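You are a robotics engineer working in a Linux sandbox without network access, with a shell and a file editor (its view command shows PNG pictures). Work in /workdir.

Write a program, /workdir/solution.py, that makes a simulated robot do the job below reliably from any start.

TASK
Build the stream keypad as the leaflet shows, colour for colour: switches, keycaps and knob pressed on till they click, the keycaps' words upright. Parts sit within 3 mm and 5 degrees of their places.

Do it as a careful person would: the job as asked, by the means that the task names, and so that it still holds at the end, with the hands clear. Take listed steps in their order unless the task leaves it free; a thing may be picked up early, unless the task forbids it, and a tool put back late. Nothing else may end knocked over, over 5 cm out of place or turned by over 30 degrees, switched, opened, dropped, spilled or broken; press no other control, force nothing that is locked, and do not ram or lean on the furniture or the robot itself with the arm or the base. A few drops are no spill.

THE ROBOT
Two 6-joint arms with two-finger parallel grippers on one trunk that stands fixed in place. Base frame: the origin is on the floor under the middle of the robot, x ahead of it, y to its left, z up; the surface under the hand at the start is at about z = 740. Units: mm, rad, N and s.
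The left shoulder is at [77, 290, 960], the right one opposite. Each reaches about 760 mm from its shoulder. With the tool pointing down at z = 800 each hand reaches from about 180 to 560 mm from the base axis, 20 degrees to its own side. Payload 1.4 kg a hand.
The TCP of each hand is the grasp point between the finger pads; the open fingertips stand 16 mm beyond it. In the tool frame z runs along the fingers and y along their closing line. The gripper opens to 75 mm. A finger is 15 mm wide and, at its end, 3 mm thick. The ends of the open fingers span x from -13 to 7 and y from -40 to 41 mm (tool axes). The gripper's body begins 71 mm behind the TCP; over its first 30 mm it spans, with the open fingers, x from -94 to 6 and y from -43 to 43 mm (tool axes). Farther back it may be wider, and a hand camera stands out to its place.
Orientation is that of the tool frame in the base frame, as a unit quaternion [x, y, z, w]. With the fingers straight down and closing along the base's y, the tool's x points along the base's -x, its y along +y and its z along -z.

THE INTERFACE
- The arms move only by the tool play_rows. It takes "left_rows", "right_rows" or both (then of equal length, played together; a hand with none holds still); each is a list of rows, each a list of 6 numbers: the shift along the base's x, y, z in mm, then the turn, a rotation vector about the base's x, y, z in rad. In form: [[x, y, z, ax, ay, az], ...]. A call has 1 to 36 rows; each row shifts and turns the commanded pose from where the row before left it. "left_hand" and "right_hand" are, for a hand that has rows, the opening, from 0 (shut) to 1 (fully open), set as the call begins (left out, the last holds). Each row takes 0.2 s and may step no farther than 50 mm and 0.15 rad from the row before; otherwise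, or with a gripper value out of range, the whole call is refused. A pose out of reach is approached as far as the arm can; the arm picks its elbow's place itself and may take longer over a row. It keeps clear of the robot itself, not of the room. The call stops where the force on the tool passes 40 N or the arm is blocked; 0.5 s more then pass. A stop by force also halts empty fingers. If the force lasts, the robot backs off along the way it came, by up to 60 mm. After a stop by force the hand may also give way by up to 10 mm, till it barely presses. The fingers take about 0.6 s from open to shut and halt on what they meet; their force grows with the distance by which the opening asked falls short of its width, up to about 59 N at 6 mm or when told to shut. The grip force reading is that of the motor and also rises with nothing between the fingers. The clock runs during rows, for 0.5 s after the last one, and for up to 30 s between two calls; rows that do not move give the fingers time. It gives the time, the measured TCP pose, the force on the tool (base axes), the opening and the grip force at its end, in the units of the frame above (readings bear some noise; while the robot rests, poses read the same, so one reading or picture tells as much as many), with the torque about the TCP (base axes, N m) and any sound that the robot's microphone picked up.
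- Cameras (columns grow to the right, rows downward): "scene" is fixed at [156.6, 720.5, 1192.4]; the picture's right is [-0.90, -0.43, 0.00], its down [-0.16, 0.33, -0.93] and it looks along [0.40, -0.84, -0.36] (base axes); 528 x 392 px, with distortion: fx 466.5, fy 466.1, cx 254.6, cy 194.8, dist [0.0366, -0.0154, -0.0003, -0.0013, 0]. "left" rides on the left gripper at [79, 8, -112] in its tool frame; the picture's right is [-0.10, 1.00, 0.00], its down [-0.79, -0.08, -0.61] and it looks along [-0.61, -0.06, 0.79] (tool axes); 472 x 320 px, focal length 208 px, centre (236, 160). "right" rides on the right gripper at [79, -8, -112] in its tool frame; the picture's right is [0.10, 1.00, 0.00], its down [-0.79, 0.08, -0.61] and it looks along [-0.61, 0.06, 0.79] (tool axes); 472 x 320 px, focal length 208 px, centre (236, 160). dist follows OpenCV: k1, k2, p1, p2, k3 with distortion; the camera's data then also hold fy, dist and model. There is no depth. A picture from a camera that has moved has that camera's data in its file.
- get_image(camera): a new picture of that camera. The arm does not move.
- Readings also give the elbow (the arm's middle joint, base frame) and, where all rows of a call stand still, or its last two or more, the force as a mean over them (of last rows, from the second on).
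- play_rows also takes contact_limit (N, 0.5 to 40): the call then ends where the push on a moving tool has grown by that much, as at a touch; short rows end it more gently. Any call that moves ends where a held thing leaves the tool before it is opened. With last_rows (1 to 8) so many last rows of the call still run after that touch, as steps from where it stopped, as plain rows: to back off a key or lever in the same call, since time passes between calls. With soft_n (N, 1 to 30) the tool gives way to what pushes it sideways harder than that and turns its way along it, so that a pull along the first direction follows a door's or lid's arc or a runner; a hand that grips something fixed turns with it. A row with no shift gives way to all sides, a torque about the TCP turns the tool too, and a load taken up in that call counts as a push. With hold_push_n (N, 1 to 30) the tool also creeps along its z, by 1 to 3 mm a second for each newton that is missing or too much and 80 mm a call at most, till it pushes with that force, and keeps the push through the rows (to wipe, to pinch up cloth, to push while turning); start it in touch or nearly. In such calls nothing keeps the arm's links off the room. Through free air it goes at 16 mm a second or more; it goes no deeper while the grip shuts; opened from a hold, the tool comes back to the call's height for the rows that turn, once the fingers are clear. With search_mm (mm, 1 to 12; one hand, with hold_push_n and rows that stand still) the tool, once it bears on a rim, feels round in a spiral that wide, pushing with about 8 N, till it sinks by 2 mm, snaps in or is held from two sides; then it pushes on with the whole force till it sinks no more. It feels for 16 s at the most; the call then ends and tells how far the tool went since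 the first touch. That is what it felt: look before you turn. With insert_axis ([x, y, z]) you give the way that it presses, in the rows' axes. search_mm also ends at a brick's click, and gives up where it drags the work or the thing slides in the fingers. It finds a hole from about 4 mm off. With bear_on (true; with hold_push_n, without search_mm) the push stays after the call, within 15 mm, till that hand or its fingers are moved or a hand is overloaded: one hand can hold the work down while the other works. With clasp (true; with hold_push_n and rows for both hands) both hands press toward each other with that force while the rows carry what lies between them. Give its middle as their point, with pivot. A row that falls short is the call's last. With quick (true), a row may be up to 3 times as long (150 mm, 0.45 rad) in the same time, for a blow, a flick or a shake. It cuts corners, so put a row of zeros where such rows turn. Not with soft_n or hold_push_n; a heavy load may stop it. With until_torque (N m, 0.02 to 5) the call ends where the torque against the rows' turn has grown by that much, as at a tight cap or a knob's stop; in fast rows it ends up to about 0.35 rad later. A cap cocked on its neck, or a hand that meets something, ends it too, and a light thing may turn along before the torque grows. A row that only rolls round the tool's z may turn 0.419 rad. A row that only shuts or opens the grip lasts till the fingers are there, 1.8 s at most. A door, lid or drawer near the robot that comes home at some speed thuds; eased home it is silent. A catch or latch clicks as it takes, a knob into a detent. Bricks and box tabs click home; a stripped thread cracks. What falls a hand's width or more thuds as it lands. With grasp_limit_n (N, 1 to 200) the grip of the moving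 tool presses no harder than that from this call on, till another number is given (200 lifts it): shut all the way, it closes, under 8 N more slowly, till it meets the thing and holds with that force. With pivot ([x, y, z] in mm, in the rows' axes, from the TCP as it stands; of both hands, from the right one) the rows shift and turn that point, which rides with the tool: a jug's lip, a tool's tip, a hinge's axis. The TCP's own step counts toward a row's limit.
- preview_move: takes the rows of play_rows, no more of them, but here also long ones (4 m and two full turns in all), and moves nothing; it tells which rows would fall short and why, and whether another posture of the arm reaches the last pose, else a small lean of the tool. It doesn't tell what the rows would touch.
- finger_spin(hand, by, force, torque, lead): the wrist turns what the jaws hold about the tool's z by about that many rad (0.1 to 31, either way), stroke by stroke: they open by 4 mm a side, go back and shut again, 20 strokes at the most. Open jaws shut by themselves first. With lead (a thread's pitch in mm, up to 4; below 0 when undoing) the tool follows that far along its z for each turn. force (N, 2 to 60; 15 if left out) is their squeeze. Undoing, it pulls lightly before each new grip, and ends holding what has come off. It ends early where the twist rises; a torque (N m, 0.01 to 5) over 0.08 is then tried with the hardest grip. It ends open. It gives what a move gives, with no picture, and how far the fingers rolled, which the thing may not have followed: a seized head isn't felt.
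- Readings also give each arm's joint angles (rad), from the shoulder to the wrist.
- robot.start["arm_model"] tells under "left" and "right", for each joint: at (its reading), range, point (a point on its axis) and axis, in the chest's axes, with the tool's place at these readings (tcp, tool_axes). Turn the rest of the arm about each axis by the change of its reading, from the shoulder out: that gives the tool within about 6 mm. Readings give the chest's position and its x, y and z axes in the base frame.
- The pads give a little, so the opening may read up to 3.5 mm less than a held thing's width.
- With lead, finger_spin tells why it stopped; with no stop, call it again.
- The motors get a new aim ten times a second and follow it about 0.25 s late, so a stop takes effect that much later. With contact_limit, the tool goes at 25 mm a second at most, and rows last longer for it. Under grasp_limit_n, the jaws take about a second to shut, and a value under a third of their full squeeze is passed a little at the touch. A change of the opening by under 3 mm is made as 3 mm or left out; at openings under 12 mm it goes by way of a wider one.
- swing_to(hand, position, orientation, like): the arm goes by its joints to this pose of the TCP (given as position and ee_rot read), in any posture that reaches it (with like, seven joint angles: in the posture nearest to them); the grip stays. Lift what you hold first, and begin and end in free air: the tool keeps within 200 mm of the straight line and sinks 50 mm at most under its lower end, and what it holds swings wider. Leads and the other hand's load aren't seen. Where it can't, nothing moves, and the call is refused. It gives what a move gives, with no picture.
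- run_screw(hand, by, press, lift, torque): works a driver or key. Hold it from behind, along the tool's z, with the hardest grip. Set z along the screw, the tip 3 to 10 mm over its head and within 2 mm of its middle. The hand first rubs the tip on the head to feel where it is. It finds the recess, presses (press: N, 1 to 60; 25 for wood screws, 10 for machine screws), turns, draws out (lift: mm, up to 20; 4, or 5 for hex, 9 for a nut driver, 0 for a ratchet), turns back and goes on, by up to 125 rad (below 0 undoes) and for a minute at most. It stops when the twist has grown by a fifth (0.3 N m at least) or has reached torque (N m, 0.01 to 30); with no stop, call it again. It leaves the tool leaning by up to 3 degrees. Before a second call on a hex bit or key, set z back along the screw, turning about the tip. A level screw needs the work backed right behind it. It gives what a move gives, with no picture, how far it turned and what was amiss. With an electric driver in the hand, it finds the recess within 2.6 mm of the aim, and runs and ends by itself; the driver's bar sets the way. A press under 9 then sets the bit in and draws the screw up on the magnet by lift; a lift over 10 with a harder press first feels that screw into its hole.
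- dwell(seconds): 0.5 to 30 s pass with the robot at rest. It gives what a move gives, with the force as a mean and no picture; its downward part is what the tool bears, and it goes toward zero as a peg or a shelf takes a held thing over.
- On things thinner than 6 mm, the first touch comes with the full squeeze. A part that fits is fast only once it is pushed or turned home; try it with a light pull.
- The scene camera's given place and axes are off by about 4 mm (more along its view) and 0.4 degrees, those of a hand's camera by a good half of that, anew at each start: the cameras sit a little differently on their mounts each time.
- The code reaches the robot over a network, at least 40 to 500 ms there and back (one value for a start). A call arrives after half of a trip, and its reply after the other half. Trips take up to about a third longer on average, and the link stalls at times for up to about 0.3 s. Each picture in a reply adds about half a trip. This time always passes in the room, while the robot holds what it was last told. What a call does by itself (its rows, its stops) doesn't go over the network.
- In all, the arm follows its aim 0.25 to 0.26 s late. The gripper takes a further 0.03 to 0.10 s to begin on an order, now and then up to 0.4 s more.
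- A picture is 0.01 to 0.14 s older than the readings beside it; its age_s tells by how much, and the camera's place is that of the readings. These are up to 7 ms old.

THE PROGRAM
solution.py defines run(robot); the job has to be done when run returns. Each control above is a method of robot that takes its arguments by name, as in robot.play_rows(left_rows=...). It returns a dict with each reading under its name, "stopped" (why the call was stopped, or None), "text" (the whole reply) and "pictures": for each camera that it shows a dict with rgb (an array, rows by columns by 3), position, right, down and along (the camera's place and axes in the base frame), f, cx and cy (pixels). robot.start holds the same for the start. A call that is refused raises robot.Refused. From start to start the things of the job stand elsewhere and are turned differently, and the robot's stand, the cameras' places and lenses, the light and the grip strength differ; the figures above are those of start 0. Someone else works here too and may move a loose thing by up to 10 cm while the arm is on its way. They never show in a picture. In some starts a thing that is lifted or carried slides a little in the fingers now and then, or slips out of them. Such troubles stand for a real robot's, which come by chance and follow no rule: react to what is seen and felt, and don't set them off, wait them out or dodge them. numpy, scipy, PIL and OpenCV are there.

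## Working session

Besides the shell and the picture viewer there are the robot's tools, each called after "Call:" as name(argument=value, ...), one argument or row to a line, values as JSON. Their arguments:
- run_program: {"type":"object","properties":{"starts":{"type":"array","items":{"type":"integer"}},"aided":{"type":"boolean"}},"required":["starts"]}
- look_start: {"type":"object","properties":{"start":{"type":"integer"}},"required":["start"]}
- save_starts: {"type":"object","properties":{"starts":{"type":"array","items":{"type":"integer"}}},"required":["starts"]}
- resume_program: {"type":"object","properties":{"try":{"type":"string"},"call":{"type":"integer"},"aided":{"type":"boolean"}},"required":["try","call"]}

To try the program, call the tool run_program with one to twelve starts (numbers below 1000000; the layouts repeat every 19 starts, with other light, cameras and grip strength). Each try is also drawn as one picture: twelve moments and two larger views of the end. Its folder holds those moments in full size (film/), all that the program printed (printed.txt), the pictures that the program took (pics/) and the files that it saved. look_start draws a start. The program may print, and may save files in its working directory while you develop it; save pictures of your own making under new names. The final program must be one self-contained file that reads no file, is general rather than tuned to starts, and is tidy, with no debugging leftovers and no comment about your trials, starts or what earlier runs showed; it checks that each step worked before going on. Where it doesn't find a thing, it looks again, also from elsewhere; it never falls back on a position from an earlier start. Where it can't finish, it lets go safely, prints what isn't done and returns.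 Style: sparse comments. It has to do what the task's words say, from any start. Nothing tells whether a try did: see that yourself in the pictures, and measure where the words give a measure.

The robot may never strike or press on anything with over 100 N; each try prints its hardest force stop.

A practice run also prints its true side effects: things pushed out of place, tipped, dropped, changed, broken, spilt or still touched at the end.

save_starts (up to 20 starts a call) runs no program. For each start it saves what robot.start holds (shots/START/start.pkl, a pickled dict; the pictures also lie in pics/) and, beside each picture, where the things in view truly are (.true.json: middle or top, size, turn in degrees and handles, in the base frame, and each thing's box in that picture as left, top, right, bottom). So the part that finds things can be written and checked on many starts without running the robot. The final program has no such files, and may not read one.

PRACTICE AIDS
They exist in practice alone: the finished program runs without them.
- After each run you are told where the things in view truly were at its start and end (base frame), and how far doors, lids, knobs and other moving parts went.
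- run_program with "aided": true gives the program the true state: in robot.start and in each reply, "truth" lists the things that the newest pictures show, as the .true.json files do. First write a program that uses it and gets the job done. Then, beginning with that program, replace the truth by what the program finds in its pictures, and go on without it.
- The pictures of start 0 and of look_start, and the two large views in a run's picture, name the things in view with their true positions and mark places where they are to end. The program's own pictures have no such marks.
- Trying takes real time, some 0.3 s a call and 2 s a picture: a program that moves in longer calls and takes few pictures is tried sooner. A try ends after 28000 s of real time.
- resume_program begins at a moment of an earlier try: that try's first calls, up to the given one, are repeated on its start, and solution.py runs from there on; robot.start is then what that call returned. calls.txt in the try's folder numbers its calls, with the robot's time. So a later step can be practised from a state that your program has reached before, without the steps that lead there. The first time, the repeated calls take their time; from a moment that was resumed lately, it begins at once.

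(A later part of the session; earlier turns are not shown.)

```bash
cd /workdir && cat src/job.py
```

```text
class Search:
    """Where a seat may truly lie, as an offset from where it is seen. Each touch that misses it tells a little."""
    GRID = np.moveaxis(np.mgrid[-6:6.1:0.25, -6:6.1:0.25], 0, -1)

    def __init__(self, likely=np.zeros(2)):
        self.best, self.aim = likely, likely
        self.odds = (1 + (((self.GRID - likely) / (0.7, 1.3)) ** 2).sum(-1) / 4) ** -3

    def touched(self, at, fits=False):
        inside = 1 / (1 + np.exp((np.abs(self.GRID - at).max(-1) - 1.2) / 0.25))
        self.odds *= 0.1 + 0.9 * (inside if fits else 1 - inside)
        drift = self.best - self.aim + 0.5 * np.clip(at - self.best, -2, 2)
        self.best = self.GRID.reshape(-1, 2)[cv2.blur(self.odds, (9, 9)).argmax()]
        self.aim = self.best - drift


class Job:
    def __init__(self, robot):
        self.bench = Bench(robot)
        self.plan = Planner(self.bench)
        self.scout = Scout(self.bench, self.plan)
        self.offsets, self.plate_near = {}, None

    def build(self):
        bench = self.bench
        self.scout.note(bench.calibrate())
        dbg_ckpt(self, "start")
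        self.go_on()

    def go_on(self):
        bench = self.bench
        if not bench.seated:
            self.persist(self.bring_case_near, 4)
            dbg_ckpt(self, "near")
        if bench.seated or self.persist(self.seat_plate, 10):
            dbg_ckpt(self, "plate")
            for colour, solid, u in LEAFLET:
                ready = solid is not KEYCAP or any(SEATS[other] == u for other in bench.mounted)
                if ready and (colour, solid) not in bench.mounted:
                    self.persist(lambda: self.mount(colour, solid), 14)
                    dbg_ckpt(self, colour + solid.name)
        for arm in bench.arms:
            self.persist(lambda: bench.park(arm) or True, 3)

    def persist(self, step, times):
        """Repeats a step till it reports that it is done."""
        for _ in range(times):
            try:
                if step():
                    return True
            except (Trouble, self.bench.robot.Refused) as trouble:
                print("Trying again:", trouble)
                dbg("TROUBLE", trouble, traceback.format_exc().split("\n")[-6:-2:3])
                for arm in self.bench.arms:
                    self.let_go(arm)
        return False

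    def let_go(self, arm):
        """Sets down what a hand still holds, opens the fingers and rises."""
        failures = Trouble, self.bench.robot.Refused
        with suppress(*failures):
            if arm.hold and arm.hold.part:
                arm.lift(25)
                return self.put_down(arm, arm.hold.part)
        with suppress(*failures):
            if arm.hold:
                p, R = arm.pose()
                points = arm.hold.points @ R.T + p
                arm.lift(-(points[:, 2] - self.bench.ground(points)).min(), contact_limit=8)
        arm.hold = None
        with suppress(*failures):
            if not arm.parked:
                arm.grip(min(arm.width + 6, 75))
                arm.lift(25)

    def come_down(self, arm, target, heights, seen, opening=None, alone=True):
        """Travels over a pose and lands at falling heights, looking each time, till the arm lands where it aims."""
        p, R = target()
        self.bench.travel(arm, p + (heights[0] + 25) * UP, R, opening, alone)
        seen(self.bench.look(arm, (8, 5, 3, 2)))
        for i, height in enumerate(heights + heights[-1:] * 3):
            p, R = target()
            if not arm.land(p + height * UP, R):
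                raise Trouble("the %s hand was stopped on its way down" % arm.name)
            seen(self.bench.look(arm))
            miss = arm.pose()[0] - target()[0] - height * UP
            dbg("  hover", height, miss, arm.force)
            if i + 1 >= len(heights) and np.abs(miss).max() < 0.9 + 0.3 * (i + 1 - len(heights)):
                break

    def sweep(self, goal):
        """The boxes that the case passes through on its way to a place."""
        places = np.linspace(self.bench.belief["case"], goal, 8)
        return [np.array([placed(UP * MAT, place) for place in places]),
                np.array([frame(place)[0] for place in places]), np.tile([110, 40, 30], (8, 1))]

    def in_the_way(self, goal):
        return [part for part in self.bench.loose if gap(part.points(), self.sweep(goal)) < 14]

    def bring_case_near(self):
        """Draws the case to the board's front rim, where the arms reach it well enough to press the parts home."""
        bench = self.bench
        board, case = bench.belief["board"].copy(), bench.belief["case"].copy()
        turn = board[2] + np.pi * round((case[2] - board[2]) / np.pi)
        goals = [np.r_[placed([u, -106, 0], board)[:2], turn] for u in range(-140, 141, 20)]
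        goal = min(goals, key=lambda goal: len(self.in_the_way(goal)) + abs(placed([ROW, 0, 0], goal)[1]) / 50
                   + abs(goal[1] - case[1]) / 150)
        dbg("case goal", goal, "from", case, [(p.colour, p.p) for p in self.in_the_way(goal)])
        if case[0] < goal[0] + 25:
            return True
        self.plan.reserved = [self.sweep(goal)]
        for _ in range(12):
            if not self.in_the_way(goal):
                self.scout.note([bench.overview(frame(goal)[1] + [30, 0, MAT])])
                if not self.in_the_way(goal):
                    break
            self.persist(lambda: self.set_aside(self.in_the_way(goal)[0]), 1)
        else:
            return False
        self.plan.reserved = []
        self.drag_case(goal)
        return bench.belief["case"][0] < goal[0] + 25

    def set_aside(self, part):
        if self.scout.inspect(part):
            self.put_down(self.take(part, False)[0], part)

    def drag_case(self, goal):
        bench = self.bench
        holds = [self.plan.post_grip(arm, goal) for arm in bench.arms]
        for arm, hold in zip(bench.arms, holds):
            self.come_down(arm, lambda: hold.tool(*bench.on_case(0)), [18, 12], bench.check_case, 24, arm is bench.arms[0])
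            arm.reach(*hold.tool(*bench.on_case(0)), 2.5)
            arm.grip(0)
            dbg("post", arm.width, arm.pose()[0] - hold.tool(*bench.on_case(0))[0], arm.force)
            if not 1 < arm.width < 8:
                raise Trouble("the %s hand missed its post on the case" % arm.name)
        before, case = [arm.pose()[0] for arm in bench.arms], bench.belief["case"].copy()
        steps = np.linspace(case, goal, 25)[1:]
        paths = [arm.line(*(hold.tool(placed(UP * (CASE_TOP + 1), place), frame(place)[0]) for place in steps))
                 for arm, hold in zip(bench.arms, holds)]
        reply = bench.robot.play_rows(**{arm.name + "_rows": arm.rows(arm.aims(path)) for arm, path in zip(bench.arms, paths)})
        for arm in bench.arms:
            arm.answer(reply)
        shift = np.mean([arm.pose()[0] - p for arm, p in zip(bench.arms, before)], 0)
        dbg("dragged", shift, [(a.width, a.force, a.pose()[0] - h.tool(placed(UP * CASE_TOP, goal), frame(goal)[0])[0]) for a, h in zip(bench.arms, holds)])
        bench.belief.reset("case", np.r_[case[:2] + shift[:2], goal[2]], [6, 6, 0.05])
        bench.nudged(3)
        for arm in bench.arms:
            arm.grip(24)
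            arm.lift(40)
        for arm in bench.arms:
            bench.check_case(bench.overview(bench.on_case(0)[0], arm))
            dbg("after drag", bench.belief["case"], bench.belief["board"], tr(bench, "keypad case"), tr(bench, "keypad work board"))

    def plate_seat(self):
        seat, axes = self.bench.on_case(ROW)
        return seat, facing(axes)

    def plate_gaps(self, p, R):
        """How far each end of the plate is from its seat."""
        seat, axes = self.plate_seat()
        return np.array([(p - seat + (facing(R) - axes)[:, 0] * u) @ axes for u in (-78, 78)])

    def seat_plate(self):
        bench = self.bench
        if not bench.plate:
            bench.seek_plate(placed([0, 60, MAT], bench.belief["board"]) if self.plate_near is None else self.plate_near)
        if bench.plate[0][2] > CASE_TOP - 4 and self.plate_is_seated():
            return True
        bench.plate, self.plate_near = (bench.plate[0], facing(bench.plate[1])), bench.plate[0]
        arm, hold, opening, middle = self.plan.plate_grip(*bench.plate)
        self.come_down(arm, lambda: hold.tool(*bench.plate), [12, 9], bench.track_plate, opening)
        arm.reach(*hold.tool(*bench.plate), 2)
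        arm.grip(0)
        dbg("plate gripped", arm.width, arm.pose()[0] - hold.tool(*bench.plate)[0], arm.force, tr(bench, "switch plate"))
        if not opening - 16 < arm.width < opening - 8:
            raise Trouble("the fingers missed the plate")
        bench.track_plate(bench.look(arm))
        arm.hold, bench.plate = Hold(arm.pose(), *bench.plate, PLATE_BOX, arm.width), None
        try:
            arm.lift(14)
            pinned = middle and self.plate_onto_pins(arm)
            if not pinned:
                self.plate_behind_case(arm)
            pose, arm.hold = arm.hold.thing(*arm.pose()), None
        finally:
            self.plate_near = np.r_[arm.pose()[0][:2], MAT]
        arm.grip(opening)
        arm.lift(30)
        bench.nudged()
        if pinned:
            bench.plate = pose
            return self.plate_is_seated()
        bench.seek_plate(pose[0])
        return False

    def plate_is_seated(self):
        bench = self.bench
        bench.askew = True
        bench.track_plate(bench.overview(bench.on_case(ROW)[0]))
        gaps = self.plate_gaps(*bench.plate)
        dbg("plate gaps", gaps.ravel(), tr(bench, "switch plate"), tr(bench, "keypad case"))
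        if np.abs(gaps).max() < 2.8:
            bench.plate, bench.seated = None, True
        return bench.seated

    def watch_plate(self, view):
        arm, hidden = view.arm, cv2.dilate(view.fingers, None, iterations=3)
        share, p, R = fit_plate(view, *arm.hold.thing(view.p, view.R), [1, 1, 1, 0.05, 0.05, 0.05], hidden)
        if share > 0.3:
            arm.hold = Hold((view.p, view.R), p, R, PLATE_BOX, arm.hold.width)
        dbg("  held plate", arm.hold.p, "%.2f" % share, "gaps", self.plate_gaps(p, R).ravel(), tr(self.bench, "switch plate"))

    def plate_behind_case(self, arm):
        """Lays the plate on the mat, where it is in easy reach."""
        bench = self.bench
        self.watch_plate(bench.look(arm))
        p, R = arm.pose()
        centre, blocks = arm.hold.thing(p, R)[0], bench.blocks()
        shifts = [np.array([bench.on_case(0)[0][0] + 80 - centre[0], arm.side * y, 0]) for y in (40, 20, 0, -20, -40, 60)]
        points = (np.mgrid[-1:1.1:0.1, -1:1.1:1, 0:1].reshape(3, -1).T * PLATE) @ arm.hold.thing(p, R)[1].T + [*centre[:2], MAT + 2]
        shift = max(shifts, key=lambda shift: min(gap(points + shift, blocks), 12))
        arm.follow(arm.line((p + shift, R), step=8))
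        self.watch_plate(bench.look(arm))
        arm.lift(MAT - arm.hold.thing(*arm.pose())[0][2], 3)
        dbg("laid", arm.force, arm.pose()[0], tr(bench, "switch plate"))

    def plate_onto_pins(self, arm):
        """Lowers the plate, each time a little elsewhere, till both its ends go down over their pins."""
        ends = Search(), Search()

        def over(height=0.0):
            (seat, axes), (a, b) = self.plate_seat(), (end.aim for end in ends)
            return arm.hold.tool(seat + axes @ [*(a + b) / 2, height], axes @ rot(UP * (b - a)[1] / 156))

        self.come_down(arm, over, [16, 12], self.watch_plate)
        for _ in range(14):
            arm.land(*over(1), learn=0)
            rest = arm.aim
            arm.push(4, rest)
            self.bench.nudged(0.3)
            self.watch_plate(self.bench.look(arm))
            gaps = self.plate_gaps(*arm.hold.thing(*arm.pose()))
            if np.abs(gaps).max() < 3.5:
                return True
            for end, (u, v, height) in zip(ends, gaps):
                end.touched(np.array([u, v]), height < 3.5)
            arm.push(0, rest, stay=0)
            arm.lift(20)
        return False

    def mount(self, colour, solid):
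        part = self.scout.find(colour, solid)
        arm, direct = self.take(part, True)
        try:
            legible = solid is not KEYCAP or part.word[0] > part.word[1:].max() + 0.7
            if direct and legible and self.fit_on(arm, part):
                return self.finish(arm, part)
            self.put_down(arm, part)
        finally:
            self.scout.last[colour] = arm.pose()[0]
        return False

    def take(self, part, direct):
        bench, solid = self.bench, part.solid
        arm, hold, opening, direct = self.plan.taking(part, direct)
        part.tries += 1
        self.come_down(arm, lambda: hold.tool(part.p, part.R), [24, 18], lambda view: self.scout.track(part, view), opening)
        p, R = hold.tool(part.p, part.R)
        arm.reach(p, R, 2.2)
        arm.grip(0)
        dbg("  gripped", arm.width, arm.force)
        if not solid.width - 2.5 < arm.width < solid.width + 1.6:
            raise Trouble("the fingers missed the %s" % part)
        view = bench.look(arm)
        self.scout.track(part, view, hold)
        arm.hold = Hold((view.p, view.R), part.p, part.R, solid.points, arm.width, part)
        dbg("  hold", arm.hold.p, "planned", hold.p, "turn", rotvec(arm.hold.R @ hold.R.T) / DEG, view.tally)
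        self.scout.lose(part)
        arm.lift(25, 4)
        return arm, direct

    def put_down(self, arm, part):
        bench = self.bench
        for _ in range(4):
            pose = self.plan.resting(arm, part, arm.hold)[1]
            if pose is None:
                raise Trouble("there is no place for the %s" % part)
            p, R = pose
            dbg("put", p, "tool z", R[:, 2], "part z", (R @ arm.hold.R)[:, 2])
            bench.travel(arm, p + 30 * UP, R)
            self.scout.note([bench.look(arm, (8, 5, 3, 2))], part)
            if gap(arm.hold.points @ R.T + p + 3 * UP, bench.blocks()) > 5:
                break
        arm.land(p + 8 * UP, R)
        arm.land(p - UP, R, learn=0)
        part.p, part.R = arm.hold.thing(*arm.pose())
        dbg("  put at", arm.pose()[0] - p, arm.force)
        bench.loose.append(part)
        arm.hold, part.tries = None, part.tries - 1
        arm.grip(2 * part.solid.half + 8)
        arm.lift(25)

    def fit_on(self, arm, part):
        """Feels for the seat with light touches, and presses the part home once it has gone in."""
        bench, solid, u = self.bench, part.solid, SEATS[part.colour, part.solid]
        turn = self.plan.fitting(arm, part, arm.hold)[1]
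        if turn is None:
            return False
        found = self.offsets.setdefault((arm.name, solid), [np.zeros(2)])
        search = Search(np.mean(found, 0))

        def over(offset, height):
            p, R = bench.on_case(u + offset[0], offset[1], height)
            return arm.hold.tool(p, R @ rot(UP * turn))

        def where():
            p, R = bench.on_case(u)
            return (arm.hold.thing(*arm.pose())[0] - p) @ R

        self.come_down(arm, lambda: over(search.aim, solid.entry), [12, 6], bench.check_case)
        bench.sounds.clear()
        presses = 0
        for _ in range(8):
            arm.land(*over(search.aim, solid.entry - 2), learn=0)
            dbg("  landed", where(), arm.force)
            rest = arm.aim
            arm.push(6, rest)
            bench.nudged(0.3)
            view = bench.look(arm)
            at = where()
            dbg("  touch", search.best, at, arm.force, arm.width, view.tally, mine(bench, part), bench.sounds)
            if bench.clicked() or at[2] < solid.entry - (0.8 if solid is KEYCAP else 2):
                rest = arm.aims([arm.q, arm.joints(*over(at, max(at[2] - 2, solid.seat + 1)))])[-1]
                self.press(arm, rest, (7, 13, 19) if solid is SWITCH else (7, 13, 19, 24, 29))
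                presses += 1
                dbg("  pressed", where(), mine(bench, part))
                if bench.clicked() or (solid is SWITCH and min(at[2], where()[2]) < solid.entry - 3):
                    found.append(at[:2])
                    return True
            search.touched(at[:2])
            arm.push(0, rest, stay=0)
            arm.lift(20)
            if presses == 3:
                break
        part.tries += 1
        return False

    def press(self, arm, rest, forces):
        """Pushes harder step by step till something clicks, and eases off."""
        for force in forces:
            if self.bench.clicked():
                break
            whole = arm.push(force, rest)
            dbg("  press", force, whole, arm.force, arm.width, self.bench.sounds)
            if not whole:
                break
        if not arm.adrift:
            arm.push(2, rest)

    def finish(self, arm, part):
        """Lets go of a part in its seat. A switch, which slides in the fingers, may still need a push from their tips."""
        bench = self.bench
        arm.hold = None
        bench.mounted.append((part.colour, part.solid))
        try:
            arm.grip(arm.width + 5)
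            arm.lift(25)
            bench.nudged()
            bench.clicked() or self.persist(lambda: self.thumb(part.colour, part.solid), 3)
        finally:
            if not bench.clicked():
                bench.mounted.pop()
        dbg("MOUNTED" if bench.clicked() else "NO CLICK", part, bench.sounds, mine(bench, part))
        return bench.clicked()

    def thumb(self, colour, solid):
        bench = self.bench
        top = SEATS[colour, solid], 0, solid.top + 1
        arm, p, R = self.plan.pressing(bench.on_case(*top)[0])
        hold = Hold((p, R), *bench.on_case(*top), np.zeros((1, 3)))
        self.come_down(arm, lambda: hold.tool(*bench.on_case(*top)), [12, 7], bench.check_case, 6.5)
        arm.land(*hold.tool(*bench.on_case(*top)), learn=0)
        self.press(arm, arm.aim, (8, 14, 20, 25, 29, 33))
        arm.lift(25)
        bench.nudged()
        return bench.clicked()
```

```bash
cd /workdir && cat src/bench.py src/dev.py
```

```text
class Bench:
    """The arms, and what is known of the board, the case, the plate and the parts."""
    SAFE = CASE_TOP + 45
    LOOKOUTS = ((440, 130, 940, -10, 22), (330, 230, 900, 0, -5), (400, 60, 880, -25, 5), (470, 230, 870, -40, 15),
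                (240, 130, 880, -10, -5))

    def __init__(self, robot):
        self.robot, self.belief, self.sounds = robot, Belief(), []
        self.arms = [Arm(name, robot, self.belief, self.sounds) for name in ("left", "right")]
        self.plate_on_board, self.askew, self.seated = None, False, False
        self.loose, self.mounted = [], []
        self.belief.reset("part", 0, [20, 20])

    @property
    def plate(self):
        """The pose of the plate while it lies loose; it moves with the board."""
        if self.plate_on_board:
            R, t = frame(self.belief["board"])
            return R @ self.plate_on_board[0] + t, R @ self.plate_on_board[1]

    @plate.setter
    def plate(self, pose):
        R, t = frame(self.belief["board"])
        self.plate_on_board = pose and (R.T @ (pose[0] - t), R.T @ pose[1])

    def clicked(self):
        heard = " ".join(self.sounds)
        return heard.rfind("snap") > heard.rfind("pop")

    def on_case(self, u, v=0.0, height=0.0):
        return placed([u, v, CASE_TOP + height], self.belief["case"]), frame(self.belief["case"])[0]

    def rim_hulls(self):
        sides = [(s * 271.5, 0, 3.5, 160) for s in (-1, 1)] + [(u, s * 156.5, 25, 3.5) for s in (-1, 1) for u in range(-250, 251, 50)]
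        return [placed(box(*side, TABLE, RIM), self.belief["board"]) for side in sides]

    def case_hull(self):
        return [placed(box(0, 0, 110, 40, MAT, CASE_TOP), self.belief["case"])] if "case" in self.belief.slot else []

    def plate_hull(self):
        pose = self.on_case(ROW) if self.seated else self.plate
        return [PLATE_BOX @ pose[1].T + pose[0]] if pose else []

    def hulls(self, loose=True):
        """The corners of the parts that are loose or mounted."""
        out = [part.points() for part in self.loose if loose]
        for colour, solid in self.mounted:
            p, R = self.on_case(SEATS[colour, solid], 0, solid.seat)
            out.append(solid.points @ R.T + p)
        return out

    def things(self, view):
        hidden = view.gripper | cover(view, self.hulls(), 2)
        out = [("board", BOARD_EDGES, hidden | cover(view, self.case_hull() + self.plate_hull(), 2))]
        if self.case_hull():
            R, t = frame(self.belief["case"])
            over = cover(view, self.plate_hull(), 2) if self.plate and self.plate[0][2] > RAILS + 3 else 0
            out.append(("case", seated_edges((view.at - t) @ R) if self.seated else CASE_EDGES, hidden | over))
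        return out

    def fit(self, view, reaches=(5, 3, 2)):
        view.tally, self.belief.cov = register(self.belief, view, self.things, reaches)
        return view

    def best_fit(self, view, trials, reaches):
        """Fits from each pair of prior and offset, and keeps what explains most."""
        b, tried = self.belief, []
        for prior, offset in trials:
            b.mean = prior
            tally, cov = register(b, view, self.things, reaches, offset)
            tried.append((sum(2 * good - seen for seen, good in tally.values()), b.mean, cov, tally))
        _, b.mean, b.cov, view.tally = max(tried, key=lambda t: t[0])
        view.arm.place_camera(view)

    def fit_anew(self, view, tries=40, reaches=(26, 16, 10, 6, 4, 3, 2)):
        """Fits a picture that may be far off, from random draws of the belief."""
        mean, root = self.belief.mean, np.linalg.cholesky(self.belief.cov)
        draws = np.random.default_rng(0).normal(size=(tries, len(mean))) @ root.T
        self.best_fit(view, [(mean, draw * min(k / 5, 1.5)) for k, draw in enumerate(draws)], reaches)

    def look(self, arm, reaches=(5, 3, 2)):
        b, view = self.belief, arm.look()
        before = b.mean.copy(), b.cov.copy()
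        if not fitted(self.fit(view, reaches)):
            dbg("  refit", view.tally)
            b.mean, b.cov = before
            b.fade(arm.name + " play", 1, 2 * arm.PLAY)
            self.fit_anew(view, 10, (12, 8, 5, 3, 2))
            dbg("  refitted", view.tally)
            if not fitted(view):
                b.mean, b.cov = before
                arm.place_camera(view)
        dbg_note(self, view)
        return view

    def check_case(self, view):
        """Finds the case again if this picture shows that it has moved."""
        if not fitted(view, "case"):
            self.find_case(self.overview(self.on_case(0)[0] + 30 * UP, view.arm))
            raise Trouble("the case is no longer where it was")

    def nudged(self, size=1.0):
        """The case and the board may have slid a little."""
        for name in ("case", "board"):
            self.belief.fade(name, 1, size * np.array([0.5, 0.5, 0.003]))

    def ground(self, points):
        """The height of what lies under these points."""
        def within(name, u, halves):
            R, t = frame(self.belief[name])
            return (np.abs(((points - t) @ R)[..., :2] - (u, 0)) < halves).all(-1)

        tops = [(within("case", SEATS[colour, solid], solid.half - 1), CASE_TOP + solid.top) for colour, solid in self.mounted[::-1]]
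        tops += [(within("case", ROW, PLATE[:2]) & self.seated, CASE_TOP + PLATE[2]), (within("case", 0, (109, 39)), CASE_TOP),
                 (within("board", 0, (275, 160)), MAT)]
        return np.select(*zip(*tops), TABLE)

    def blocks(self, skip=None):
        """All that stands above the table and the mat, as boxes: centres, axes and half sizes."""
        b, level = self.belief, []
        for s, pin in zip((-1, 1), PINS):
            level += [("board", s * 271.5, 0, 3.5, 160, TABLE, RIM), ("board", 0, s * 156.5, 275, 3.5, TABLE, RIM),
                      ("board", s * 48, 95, 2.5, 20, MAT, RAILS), ("case", pin, 0, 2.5, 2.5, MAT, CASE_TOP + 7)]
        level += [("case", 0, 0, 110, 40, MAT, CASE_TOP), ("case", SHAFT, 0, 3, 3, MAT, CASE_TOP + 14)]
        if self.seated:
            level.append(("case", ROW, 0, *PLATE[:2], MAT, CASE_TOP + PLATE[2]))
        for colour, solid in self.mounted:
            level.append(("case", SEATS[colour, solid], 0, solid.half - 0.5, solid.half - 0.5, MAT, CASE_TOP + solid.top))
        out = [(placed([u, v, (low + high) / 2], b[name]), frame(b[name])[0], (du, dv, (high - low) / 2))
               for name, u, v, du, dv, low, high in level if name != skip]
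        out += [(part.middle(), part.R, (part.solid.half, part.solid.half, part.solid.height / 2))
                for part in self.loose if part is not skip]
        if self.plate and skip != "plate":
            out.append((self.plate_hull()[0].mean(0), self.plate[1], (*PLATE[:2], PLATE[2] / 2)))
        return [np.array(column) for column in zip(*out)]

    def raised(self, arm, q, points):
        """The joints with the tool lifted from q as far as travel needs."""
        p, R = arm.model(q, np.zeros(3))[:2]
        rise = max(0, self.SAFE - p[2] - (points @ R[2]).min())
        while stand_gap(p + rise * UP, R) < 20:
            rise += 10
        p, R, _ = arm.kin.forward(q)
        return arm.kin.inverse(p + rise * UP, R, q)[0]

    def travel(self, arm, p, R, opening=None, alone=True):
        """Goes up, across by the joints and down to a pose; slowly with a load."""
        other = self.arms[arm is self.arms[0]]
        if alone and not other.parked:
            self.park(other)
        if arm.adrift:
            arm.lift(20)
        points = np.vstack([gripper_points(75), arm.hold.points if arm.hold else np.zeros((0, 3))])
        pace, start, end = 18 if arm.hold else 45, arm.q, arm.joints(p, R, arm.seed(p), short=25)
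        steps = int(np.abs(end - start).max() / 0.12) + 1
        path = [start]
        for q in [self.raised(arm, start + (end - start) * k / steps, points) for k in range(steps + 1)] + [end]:
            far = np.linalg.norm(arm.kin.forward(q)[0] - arm.kin.forward(path[-1])[0])
            n = int(np.ceil(max(far, np.abs(q - path[-1]).max() * 250) / pace - 0.02))
            path += list(np.linspace(path[-1], q, n + 1)[1:])
        arm.go(path + [end], opening=opening)

    def park(self, arm):
        self.travel(arm, np.array([260, arm.side * 380, 940.0]), tool_axes(0), alone=False)
        arm.parked = True

    def lookout(self, arm, x, y, z, yaw, lean):
        self.travel(arm, np.array([x, arm.side * y, z], float), tool_axes(arm.side * yaw * DEG, lean * DEG), 75)
        return arm.look()

    def overview(self, point, arm=None):
        """Looks at the bench round a point."""
        arm = arm or min(self.arms, key=lambda arm: arm.radius(point))
        R = tool_axes(arm.bearing(point) / 2, np.clip((arm.radius(point) - 400) / 500, 0, 0.6))
        p = point - R @ [-0.33, 0, 0.94] * 230 - R @ arm.mount_at
        while stand_gap(p, R) < 20:
            p[0] += 10
        while arm.radius(p) > 400 and arm.effort(p, R) > 1:
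            p -= rot(UP * arm.bearing(p))[:, 0] * 15
        self.travel(arm, p, R, 75)
        return self.look(arm, (12, 8, 5, 3, 2))

    def calibrate(self):
        """Looks over the bench with each hand, and finds the cameras' places, the arms' errors and the flat things."""
        b, views = self.belief, []
        for arm in self.arms:
            own = [self.lookout(arm, *pose) for pose in self.LOOKOUTS]
            arm.fit_mount(own)
            views += own
        for i, view in enumerate(views):
            arm = view.arm
            arm.place_camera(view)
            b.reset(arm.name + " play", 0, arm.PLAY)
            if i == 0:
                self.find_board(view)
            if i % len(self.LOOKOUTS) == 0:
                self.fit_anew(view)
            else:
                self.fit(view, (12, 8, 5, 3, 2))
        nearer = views[0 if b["board"][1] > 0 else len(self.LOOKOUTS)]
        self.fit(nearer)
        self.find_case(nearer)
        self.find_plate(nearer, [RAILS])
        for view in views:
            b.reset(view.arm.name + " play", 0, view.arm.PLAY)
            self.fit(view, (6, 4, 3, 2))
            dbg_note(self, view)
        self.find_plate(nearer, [RAILS])
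        for arm in self.arms:
            b.reset(arm.name + " play", 0, arm.PLAY)
        return views

    def find_board(self, view):
        light = view.image.mean(2)
        table = np.percentile(light[:130], 80)
        dark = np.clip((0.75 * table - light) / (0.15 * table), -1, 1)
        _, place = seek_rectangle(view, dark, MAT, 268, 153, 30, np.arange(-110, -69, 2) * DEG)
        self.belief.reset("board", place, [40, 50, 0.1])

    def on_board(self, view, margin=-6):
        return cover(view, [placed(box(0, 0, 268 + margin, 156 + margin, MAT, CASE_TOP), self.belief["board"])]) > 0

    def find_case(self, view):
        b, inside, light = self.belief, self.on_board(view), view.image.mean(2)
        mat = np.median(light[inside & (view.gripper == 0)])
        pale = np.clip((view.image[..., 1] - 1.3 * mat) / (0.2 * mat), -1, 1) * inside
        _, (x, y, turn) = seek_rectangle(view, pale, CASE_TOP, 109, 39, 10, np.arange(0, 180, 2) * DEG)
        trials = []
        for t, u in product((turn, turn - np.pi), (-7, 0, 7)):
            b.reset("case", (x + u * np.cos(t), y + u * np.sin(t), t), [8, 8, 0.06])
            trials.append((b.mean.copy(), 0))
        self.best_fit(view, trials, (6, 4, 3, 2))

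    def plate_fit(self, view, p, R, shift, turn, askew):
        hidden = view.gripper | cover(view, self.hulls(), 2) | cover(view, self.case_hull() * int(p[2] < CASE_TOP - 8))
        return fit_plate(view, p, R, [shift, shift, *((3, 0.06, 0.06) if askew else (0.05, 0.001, 0.001)), turn], hidden)

    def find_plate(self, view, levels, margin=-6):
        """Seeks the plate lying level at these heights, and else aslant."""
        brass = np.clip((view.image @ MIXES[BRASS] - 45) / 15, -1, 1) * self.on_board(view, margin)
        brass, guesses = cv2.morphologyEx(brass.astype(np.float32), cv2.MORPH_CLOSE, np.ones((9, 9))), []
        for level in levels:
            _, place = seek_rectangle(view, brass, level + 4, *PLATE[:2], 12, np.arange(-180, 0, 3) * DEG)
            guesses += [(placed([u, 0, level], place), frame(place)[0]) for u in range(-32, 33, 8)]
        fits = [(*self.plate_fit(view, *guess, 8, 0.06, askew), askew) for guess in guesses for askew in {False, len(levels) > 1}]
        share, p, R, self.askew = max(fits, key=lambda fit: fit[0] - 0.12 * fit[3])
        self.plate = (p, R) if share > 0.4 else None
        dbg("find plate %.2f" % share, p, rotvec(R) / DEG, self.askew, tr(self, "switch plate"))

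    def seek_plate(self, near):
        """Looks for the plate from several places."""
        for shift, arm in product(([0, 0, 0], [-50, 70, 0], [-50, -70, 0]), sorted(self.arms, key=lambda arm: arm.radius(near))):
            if not self.plate:
                self.find_plate(self.overview(near + shift, arm), (TABLE, MAT, RAILS, CASE_TOP, CASE_TOP + 6), 40)
        if not self.plate:
            raise Trouble("the plate is not to be seen")

    def track_plate(self, view):
        share, p, R = self.plate_fit(view, *self.plate, 3, 0.03, self.askew)
        dbg("  plate %.2f" % share, p - self.plate[0], rotvec(R @ self.plate[1].T) / DEG, view.tally)
        self.plate = (p, R) if share > 0.3 else None
        if not self.plate:
            raise Trouble("the plate is no longer where it was")


def fitted(view, *names):
    """Whether the edges in view, of these things or of all, lie where they should."""
    seen, good = np.sum([view.tally[name] for name in names or view.tally], 0)
    return good >= 0.5 * seen - 10


def gap(points, blocks):
    """The least distance from the points to the boxes; below 0 inside."""
    centres, axes, halves = blocks
    out = np.abs((points - centres[:, None]) @ axes) - halves[:, None]
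    return (np.linalg.norm(np.maximum(out, 0), axis=2) + np.minimum(out.max(2), 0)).min()

import pickle, time, builtins, copy, traceback
np.set_printoptions(precision=1, suppress=True, linewidth=200)
_out = open("out.txt", "w")
SPY = None
def dbg(*a):
    builtins.print(SPY.n if SPY else "", *a, file=_out, flush=True)
NAMES = {"keypad switch": SWITCH, "stream keycap": KEYCAP, "volume knob": KNOB}
ORDER = [(k[0], k[1].name) for i in range(6) for k in (LEAFLET[i], LEAFLET[6 + i])] + [("teal", "knob")]
def things_of(tr):
    return (tr["things"] if isinstance(tr, dict) else tr) or []
class Spy:
    def __init__(s, robot):
        s.r, s.start, s.Refused, s.log, s.truth, s.n, s.known, s.metas, s.shift = robot, robot.start, robot.Refused, [], [], 0, {}, [], None
        s.see(robot.start.get("truth"))
    def see(s, truth):
        if not truth: return
        s.truth = things_of(truth); small = [t for t in s.truth if t["name"] in NAMES]
        if len(small) == 13: s.known.update(zip(ORDER, small)); return
        if not s.known or not small: return
        # ordered matching by kind and distance
        n, m = len(small), 13; C = np.full((n + 1, m + 1), 1e9); C[0] = 0
        d = lambda i, j: 1e6 if NAMES[small[i]["name"]].name != ORDER[j][1] else np.sqrt(np.linalg.norm(np.subtract(small[i]["centre"], s.known[ORDER[j]]["centre"])))
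        for i in range(n):
            for j in range(m): C[i + 1, j + 1] = min(C[i + 1, j], C[i, j] + d(i, j))
        j = m
        for i in range(n, 0, -1):
            while C[i, j] == C[i, j - 1]: j -= 1
            s.known[ORDER[j - 1]] = small[i - 1]; j -= 1
    def __getattr__(s, name):
        if name.startswith("__"): raise AttributeError(name)
        def call(**kw):
            res = getattr(s.r, name)(**kw); s.n += 1
            s.see(res.get("truth"))
            s.log.append((name, kw, {k: v for k, v in res.items() if k not in ("truth", "pictures")}))
            return res
        return call
def truth(tr, name):
    return [x for x in things_of(tr) if x["name"] == name]
def tr(B, name):
    return [(t["centre"], t["yaw"], t["tilt"]) for t in truth(B.robot.truth, name)]
def mine(B, part):
    t = B.robot.known.get((part.colour, part.solid.name)); c = truth(B.robot.truth, "keypad case")
    if not t or not c: return ""
    c = c[0]; d = (np.array(t["centre"]) - c["centre"]) @ rot(UP * c["yaw"] * DEG)
    return "TRUE du %.0f dv %.0f h %.0f yaw %.0f tilt %.0f" % (d[0] - SEATS[part.colour, part.solid], d[1], t["foot_top_z"][0] - 769, wrap((t["yaw"] - c["yaw"]) * DEG) / DEG, t["tilt"])
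def dbg_note(B, view):
    if not hasattr(view, "meta"):
        view.meta = dict(n=view.n); B.robot.metas.append(view.meta)
    view.meta.update(arm=view.arm.name, at=view.at, axes=view.axes, f=view.f, c=view.c, p=view.p, R=view.R, width=view.width, tally=view.tally, truth=view.truth, known=view.known,
                     hold=view.arm.hold and (view.arm.hold.p, view.arm.hold.R, view.arm.hold.points), plate=(B.plate, B.seated), mounted=[(c, s.name) for c, s in B.mounted],
                     places={k: B.belief[k].copy() for k in ("board", "case") if k in B.belief.slot}, loose=[(p.colour, p.solid.name, p.p, p.R, p.known) for p in B.loose])
def dbg_true(B, colour, solid, p, R):
    t = B.robot.known.get((colour, solid.name))
    if not t: return ""
    if B.robot.shift is None: anchor(B)
    c, yaw = to_mine(B, t); e = p + R @ solid.middle - c; dy = (heading(R[:, 0]) - yaw) / DEG; dy = (dy + 180) % 360 - 180 if solid is KEYCAP else (dy + 45) % 90 - 45
    return "| ERR %s dyaw %.0f tilt %.0f/%.0f" % (e, dy, np.arccos(np.clip(R[2, 2], -1, 1)) / DEG, t["tilt"])
def dbg_fit(B, part, views, best, rivals):
    views[-1].meta["inspect"] = (part.colour, best.solid.name); views[-1].meta["fit"] = (part.colour, best.solid.name, *best.poses[-1])
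    dbg("  seen", part.colour, best.solid.name, views[-1].arm.name, best.poses[-1][0], "areas", np.round(best.areas), "gains", np.round(best.gain), "margin %.0f" % (best.merit - max(rivals, default=0)), best.word if best.solid is KEYCAP else "", dbg_true(B, part.colour, best.solid, *best.poses[-1]))
def dbg_track(B, part, view, fit, hold):
    view.meta["fit"] = (part.colour, part.solid.name, fit.p, fit.R); view.meta["held"] = hold is not None
    dbg("  track", fit.p - part.p, "%.1f" % (rotvec(fit.R @ part.R.T)[2] / DEG), "area %.0f gain %.0f" % (fit.area, fit.gain[0]), fit.word if part.solid is KEYCAP else "", list(view.tally.values()), dbg_true(B, part.colour, part.solid, fit.p, fit.R))
_look = Arm.look
def look2(self):
    v = _look(self); v.n, v.truth, v.known = SPY.n, SPY.truth, dict(SPY.known); return v
Arm.look = look2
class _P(pickle.Pickler):
    def persistent_id(s, o):
        if isinstance(o, Spy): return ("robot",)
        if isinstance(o, Solid): return ("cls", o.name.upper())
        if isinstance(o, type) and globals().get(o.__name__) is o and o.__module__ == Spy.__module__: return ("cls", o.__name__)
class _U(pickle.Unpickler):
    def persistent_load(s, k): return s.robot if k[0] == "robot" else globals()[k[1]]
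def dbg_ckpt(J, tag):
    r = J.bench.robot
    for a in J.bench.arms: a.reply = {k: v for k, v in a.reply.items() if k not in ("pictures", "truth")}
    _P(open("ck_%s.pkl" % tag, "wb")).dump(dict(J=J, n=r.n, truth=r.truth, shift=r.shift, known=r.known)); dbg("CKPT", tag, r.n, "cpu %.0f" % time.process_time())
def resume(robot, path):
    u = _U(open("/workdir/runs/" + path, "rb")); u.robot = robot; d = u.load()
    robot.n, robot.truth, robot.shift, robot.known = d["n"], d["truth"], d["shift"], d["known"]
    return d["J"]
def to_mine(B, t):
    c, yaw = B.robot.shift; p = B.belief["board"]; d = p[2] - yaw
    return rot([0, 0, d]) @ (np.array(t["centre"]) - [c[0], c[1], 0]) + [p[0], p[1], 0], np.radians(t["yaw"]) + d
def anchor(B):
    t = (truth(B.robot.start["truth"], "keypad work board") or truth(B.robot.truth, "keypad work board"))[0]; B.robot.shift = (t["centre"], np.radians(t["yaw"]))
def run(robot):
    global SPY
    SPY = Spy(robot)
    try:
        main(SPY)
    except BaseException:
        dbg(traceback.format_exc())
    finally:
        pickle.dump(dict(log=SPY.log, metas=SPY.metas), open("log.pkl", "wb"))
```

```bash
cd /workdir && cat lg.py; grep -n "STOP\|TROUBLE\|MOUNTED\|NO CLICK" runs/048_start20/out.txt | cut -c1-220; grep -n "" runs/048_start20/calls.txt | sed -n 715,732p | cut -c1-300
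```

```text
import pickle,sys,glob,numpy as np
np.set_printoptions(precision=1,suppress=True,linewidth=200)
L=pickle.load(open(glob.glob(f'runs/{sys.argv[1]}*/log.pkl')[0],'rb'))['log']
n0=int(open(glob.glob(f'runs/{sys.argv[1]}*/out.txt')[0]).read().split('RESUME ')[1].split()[0]) if 'RESUME ' in open(glob.glob(f'runs/{sys.argv[1]}*/out.txt')[0]).read() else 0
a,b=int(sys.argv[2]),int(sys.argv[3])
for i,(n,kw,r) in enumerate(L,n0+1):
    if not a<=i<=b: continue
    if n=='get_image': print(i,'img',r.get('heard','')); continue
    for h in ('left','right'):
        if h+'_rows' in kw or kw.get('hand')==h:
            rows=np.array(kw.get(h+'_rows',np.zeros((1,6))))
            print(i,h[0],len(rows),rows.sum(0)*[1,1,1,57,57,57],{k:round(v,2) for k,v in kw.items() if 'rows' not in k} or '','->',r[h+'_position'],'F',r[h+'_force'],'w',r[h+'_gripper_width'],'q',r[h+'_joint angles'],r['stopped'] or '',r.get('heard',''))
50:68 TROUBLE the right hand missed its post on the case ['    self.drag_case(goal)', '    raise Trouble("the %s hand missed its post on the case" % arm.name)']
146:215 MOUNTED red switch ['snap'] TRUE du 0 dv 0 h 0 yaw -90 tilt 0
187:267 MOUNTED yellow switch ['snap'] TRUE du 0 dv 0 h 0 yaw 179 tilt 0
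224:309 MOUNTED blue switch ['snap'] TRUE du 0 dv -0 h 0 yaw 0 tilt 0
274:367 MOUNTED green switch ['snap'] TRUE du 1 dv -0 h 0 yaw 90 tilt 0
309:414 MOUNTED purple switch ['snap'] TRUE du 1 dv -0 h 0 yaw -1 tilt 0
350:471 MOUNTED orange switch ['snap'] TRUE du 1 dv 1 h 0 yaw 0 tilt 0
373:487 STOP left stopped in row 4 (left hand): the held thing left the tool; the commanded pose is now the measured one [ 0.5  0.5 -1.4]
374:487 TROUBLE something slipped out of the left hand ['    return all(self.answer(self.robot.play_rows(**{self.name + "_rows": rows[i:i + 36]}, **options))', '    raise Trouble("something slipped out of the %s hand" % 
434:555 MOUNTED white keycap ['snap'] TRUE du 0 dv 0 h 12 yaw -1 tilt 0
462:587 MOUNTED green keycap ['snap'] TRUE du 0 dv 0 h 12 yaw 0 tilt 0
490:618 MOUNTED orange keycap ['snap'] TRUE du 0 dv -0 h 12 yaw -1 tilt 0
544:675 MOUNTED red keycap ['snap'] TRUE du 1 dv -0 h 12 yaw 1 tilt 0
564:689 STOP left stopped in row 4 (left hand): the held thing left the tool; the commanded pose is now the measured one [-0.5  0.2 -1.6]
565:689 TROUBLE something slipped out of the left hand ['    return all(self.answer(self.robot.play_rows(**{self.name + "_rows": rows[i:i + 36]}, **options))', '    raise Trouble("something slipped out of the %s hand" % 
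586:708 STOP left stopped in row 4 (left hand): the held thing left the tool; the commanded pose is now the measured one [-1.   0.7  0.6]
587:708 TROUBLE something slipped out of the left hand ['    return all(self.answer(self.robot.play_rows(**{self.name + "_rows": rows[i:i + 36]}, **options))', '    raise Trouble("something slipped out of the %s hand" % 
607:727 STOP left stopped in row 3 (left hand): the force on the tool passed its limit at 229 N (the readings are from after the stop); the commanded pose is now the measured one [ 1.1 -0.1  0. ]
608:727 TROUBLE something slipped out of the left hand ['    return all(self.answer(self.robot.play_rows(**{self.name + "_rows": rows[i:i + 36]}, **options))', '    raise Trouble("something slipped out of the %s hand" % 
656:784 MOUNTED blue keycap ['snap'] TRUE du 0 dv 1 h 12 yaw 0 tilt 0
707:840 MOUNTED yellow keycap ['snap'] TRUE du 1 dv 1 h 12 yaw 0 tilt 0
738:874 MOUNTED teal knob ['snap'] TRUE du 0 dv 0 h 2 yaw -39 tilt 0
715:715 1616.9 s get_image
716:716 1621.6 s play_rows
717:717 1621.9 s get_image
718:718 1632.3 s play_rows
719:719 1632.5 s get_image
720:720 1636.0 s play_rows
721:721 1636.2 s get_image
722:722 1639.8 s play_rows
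723:723 1640.0 s get_image
724:724 1643.6 s play_rows
725:725 1645.5 s play_rows
726:726 1645.7 s get_image
727:727 1647.2 s play_rows
728:728 1648.9 s play_rows
729:729 1651.3 s play_rows
730:730 1652.3 s swing_to
731:731 1654.9 s play_rows
732:732 1655.2 s get_image
```

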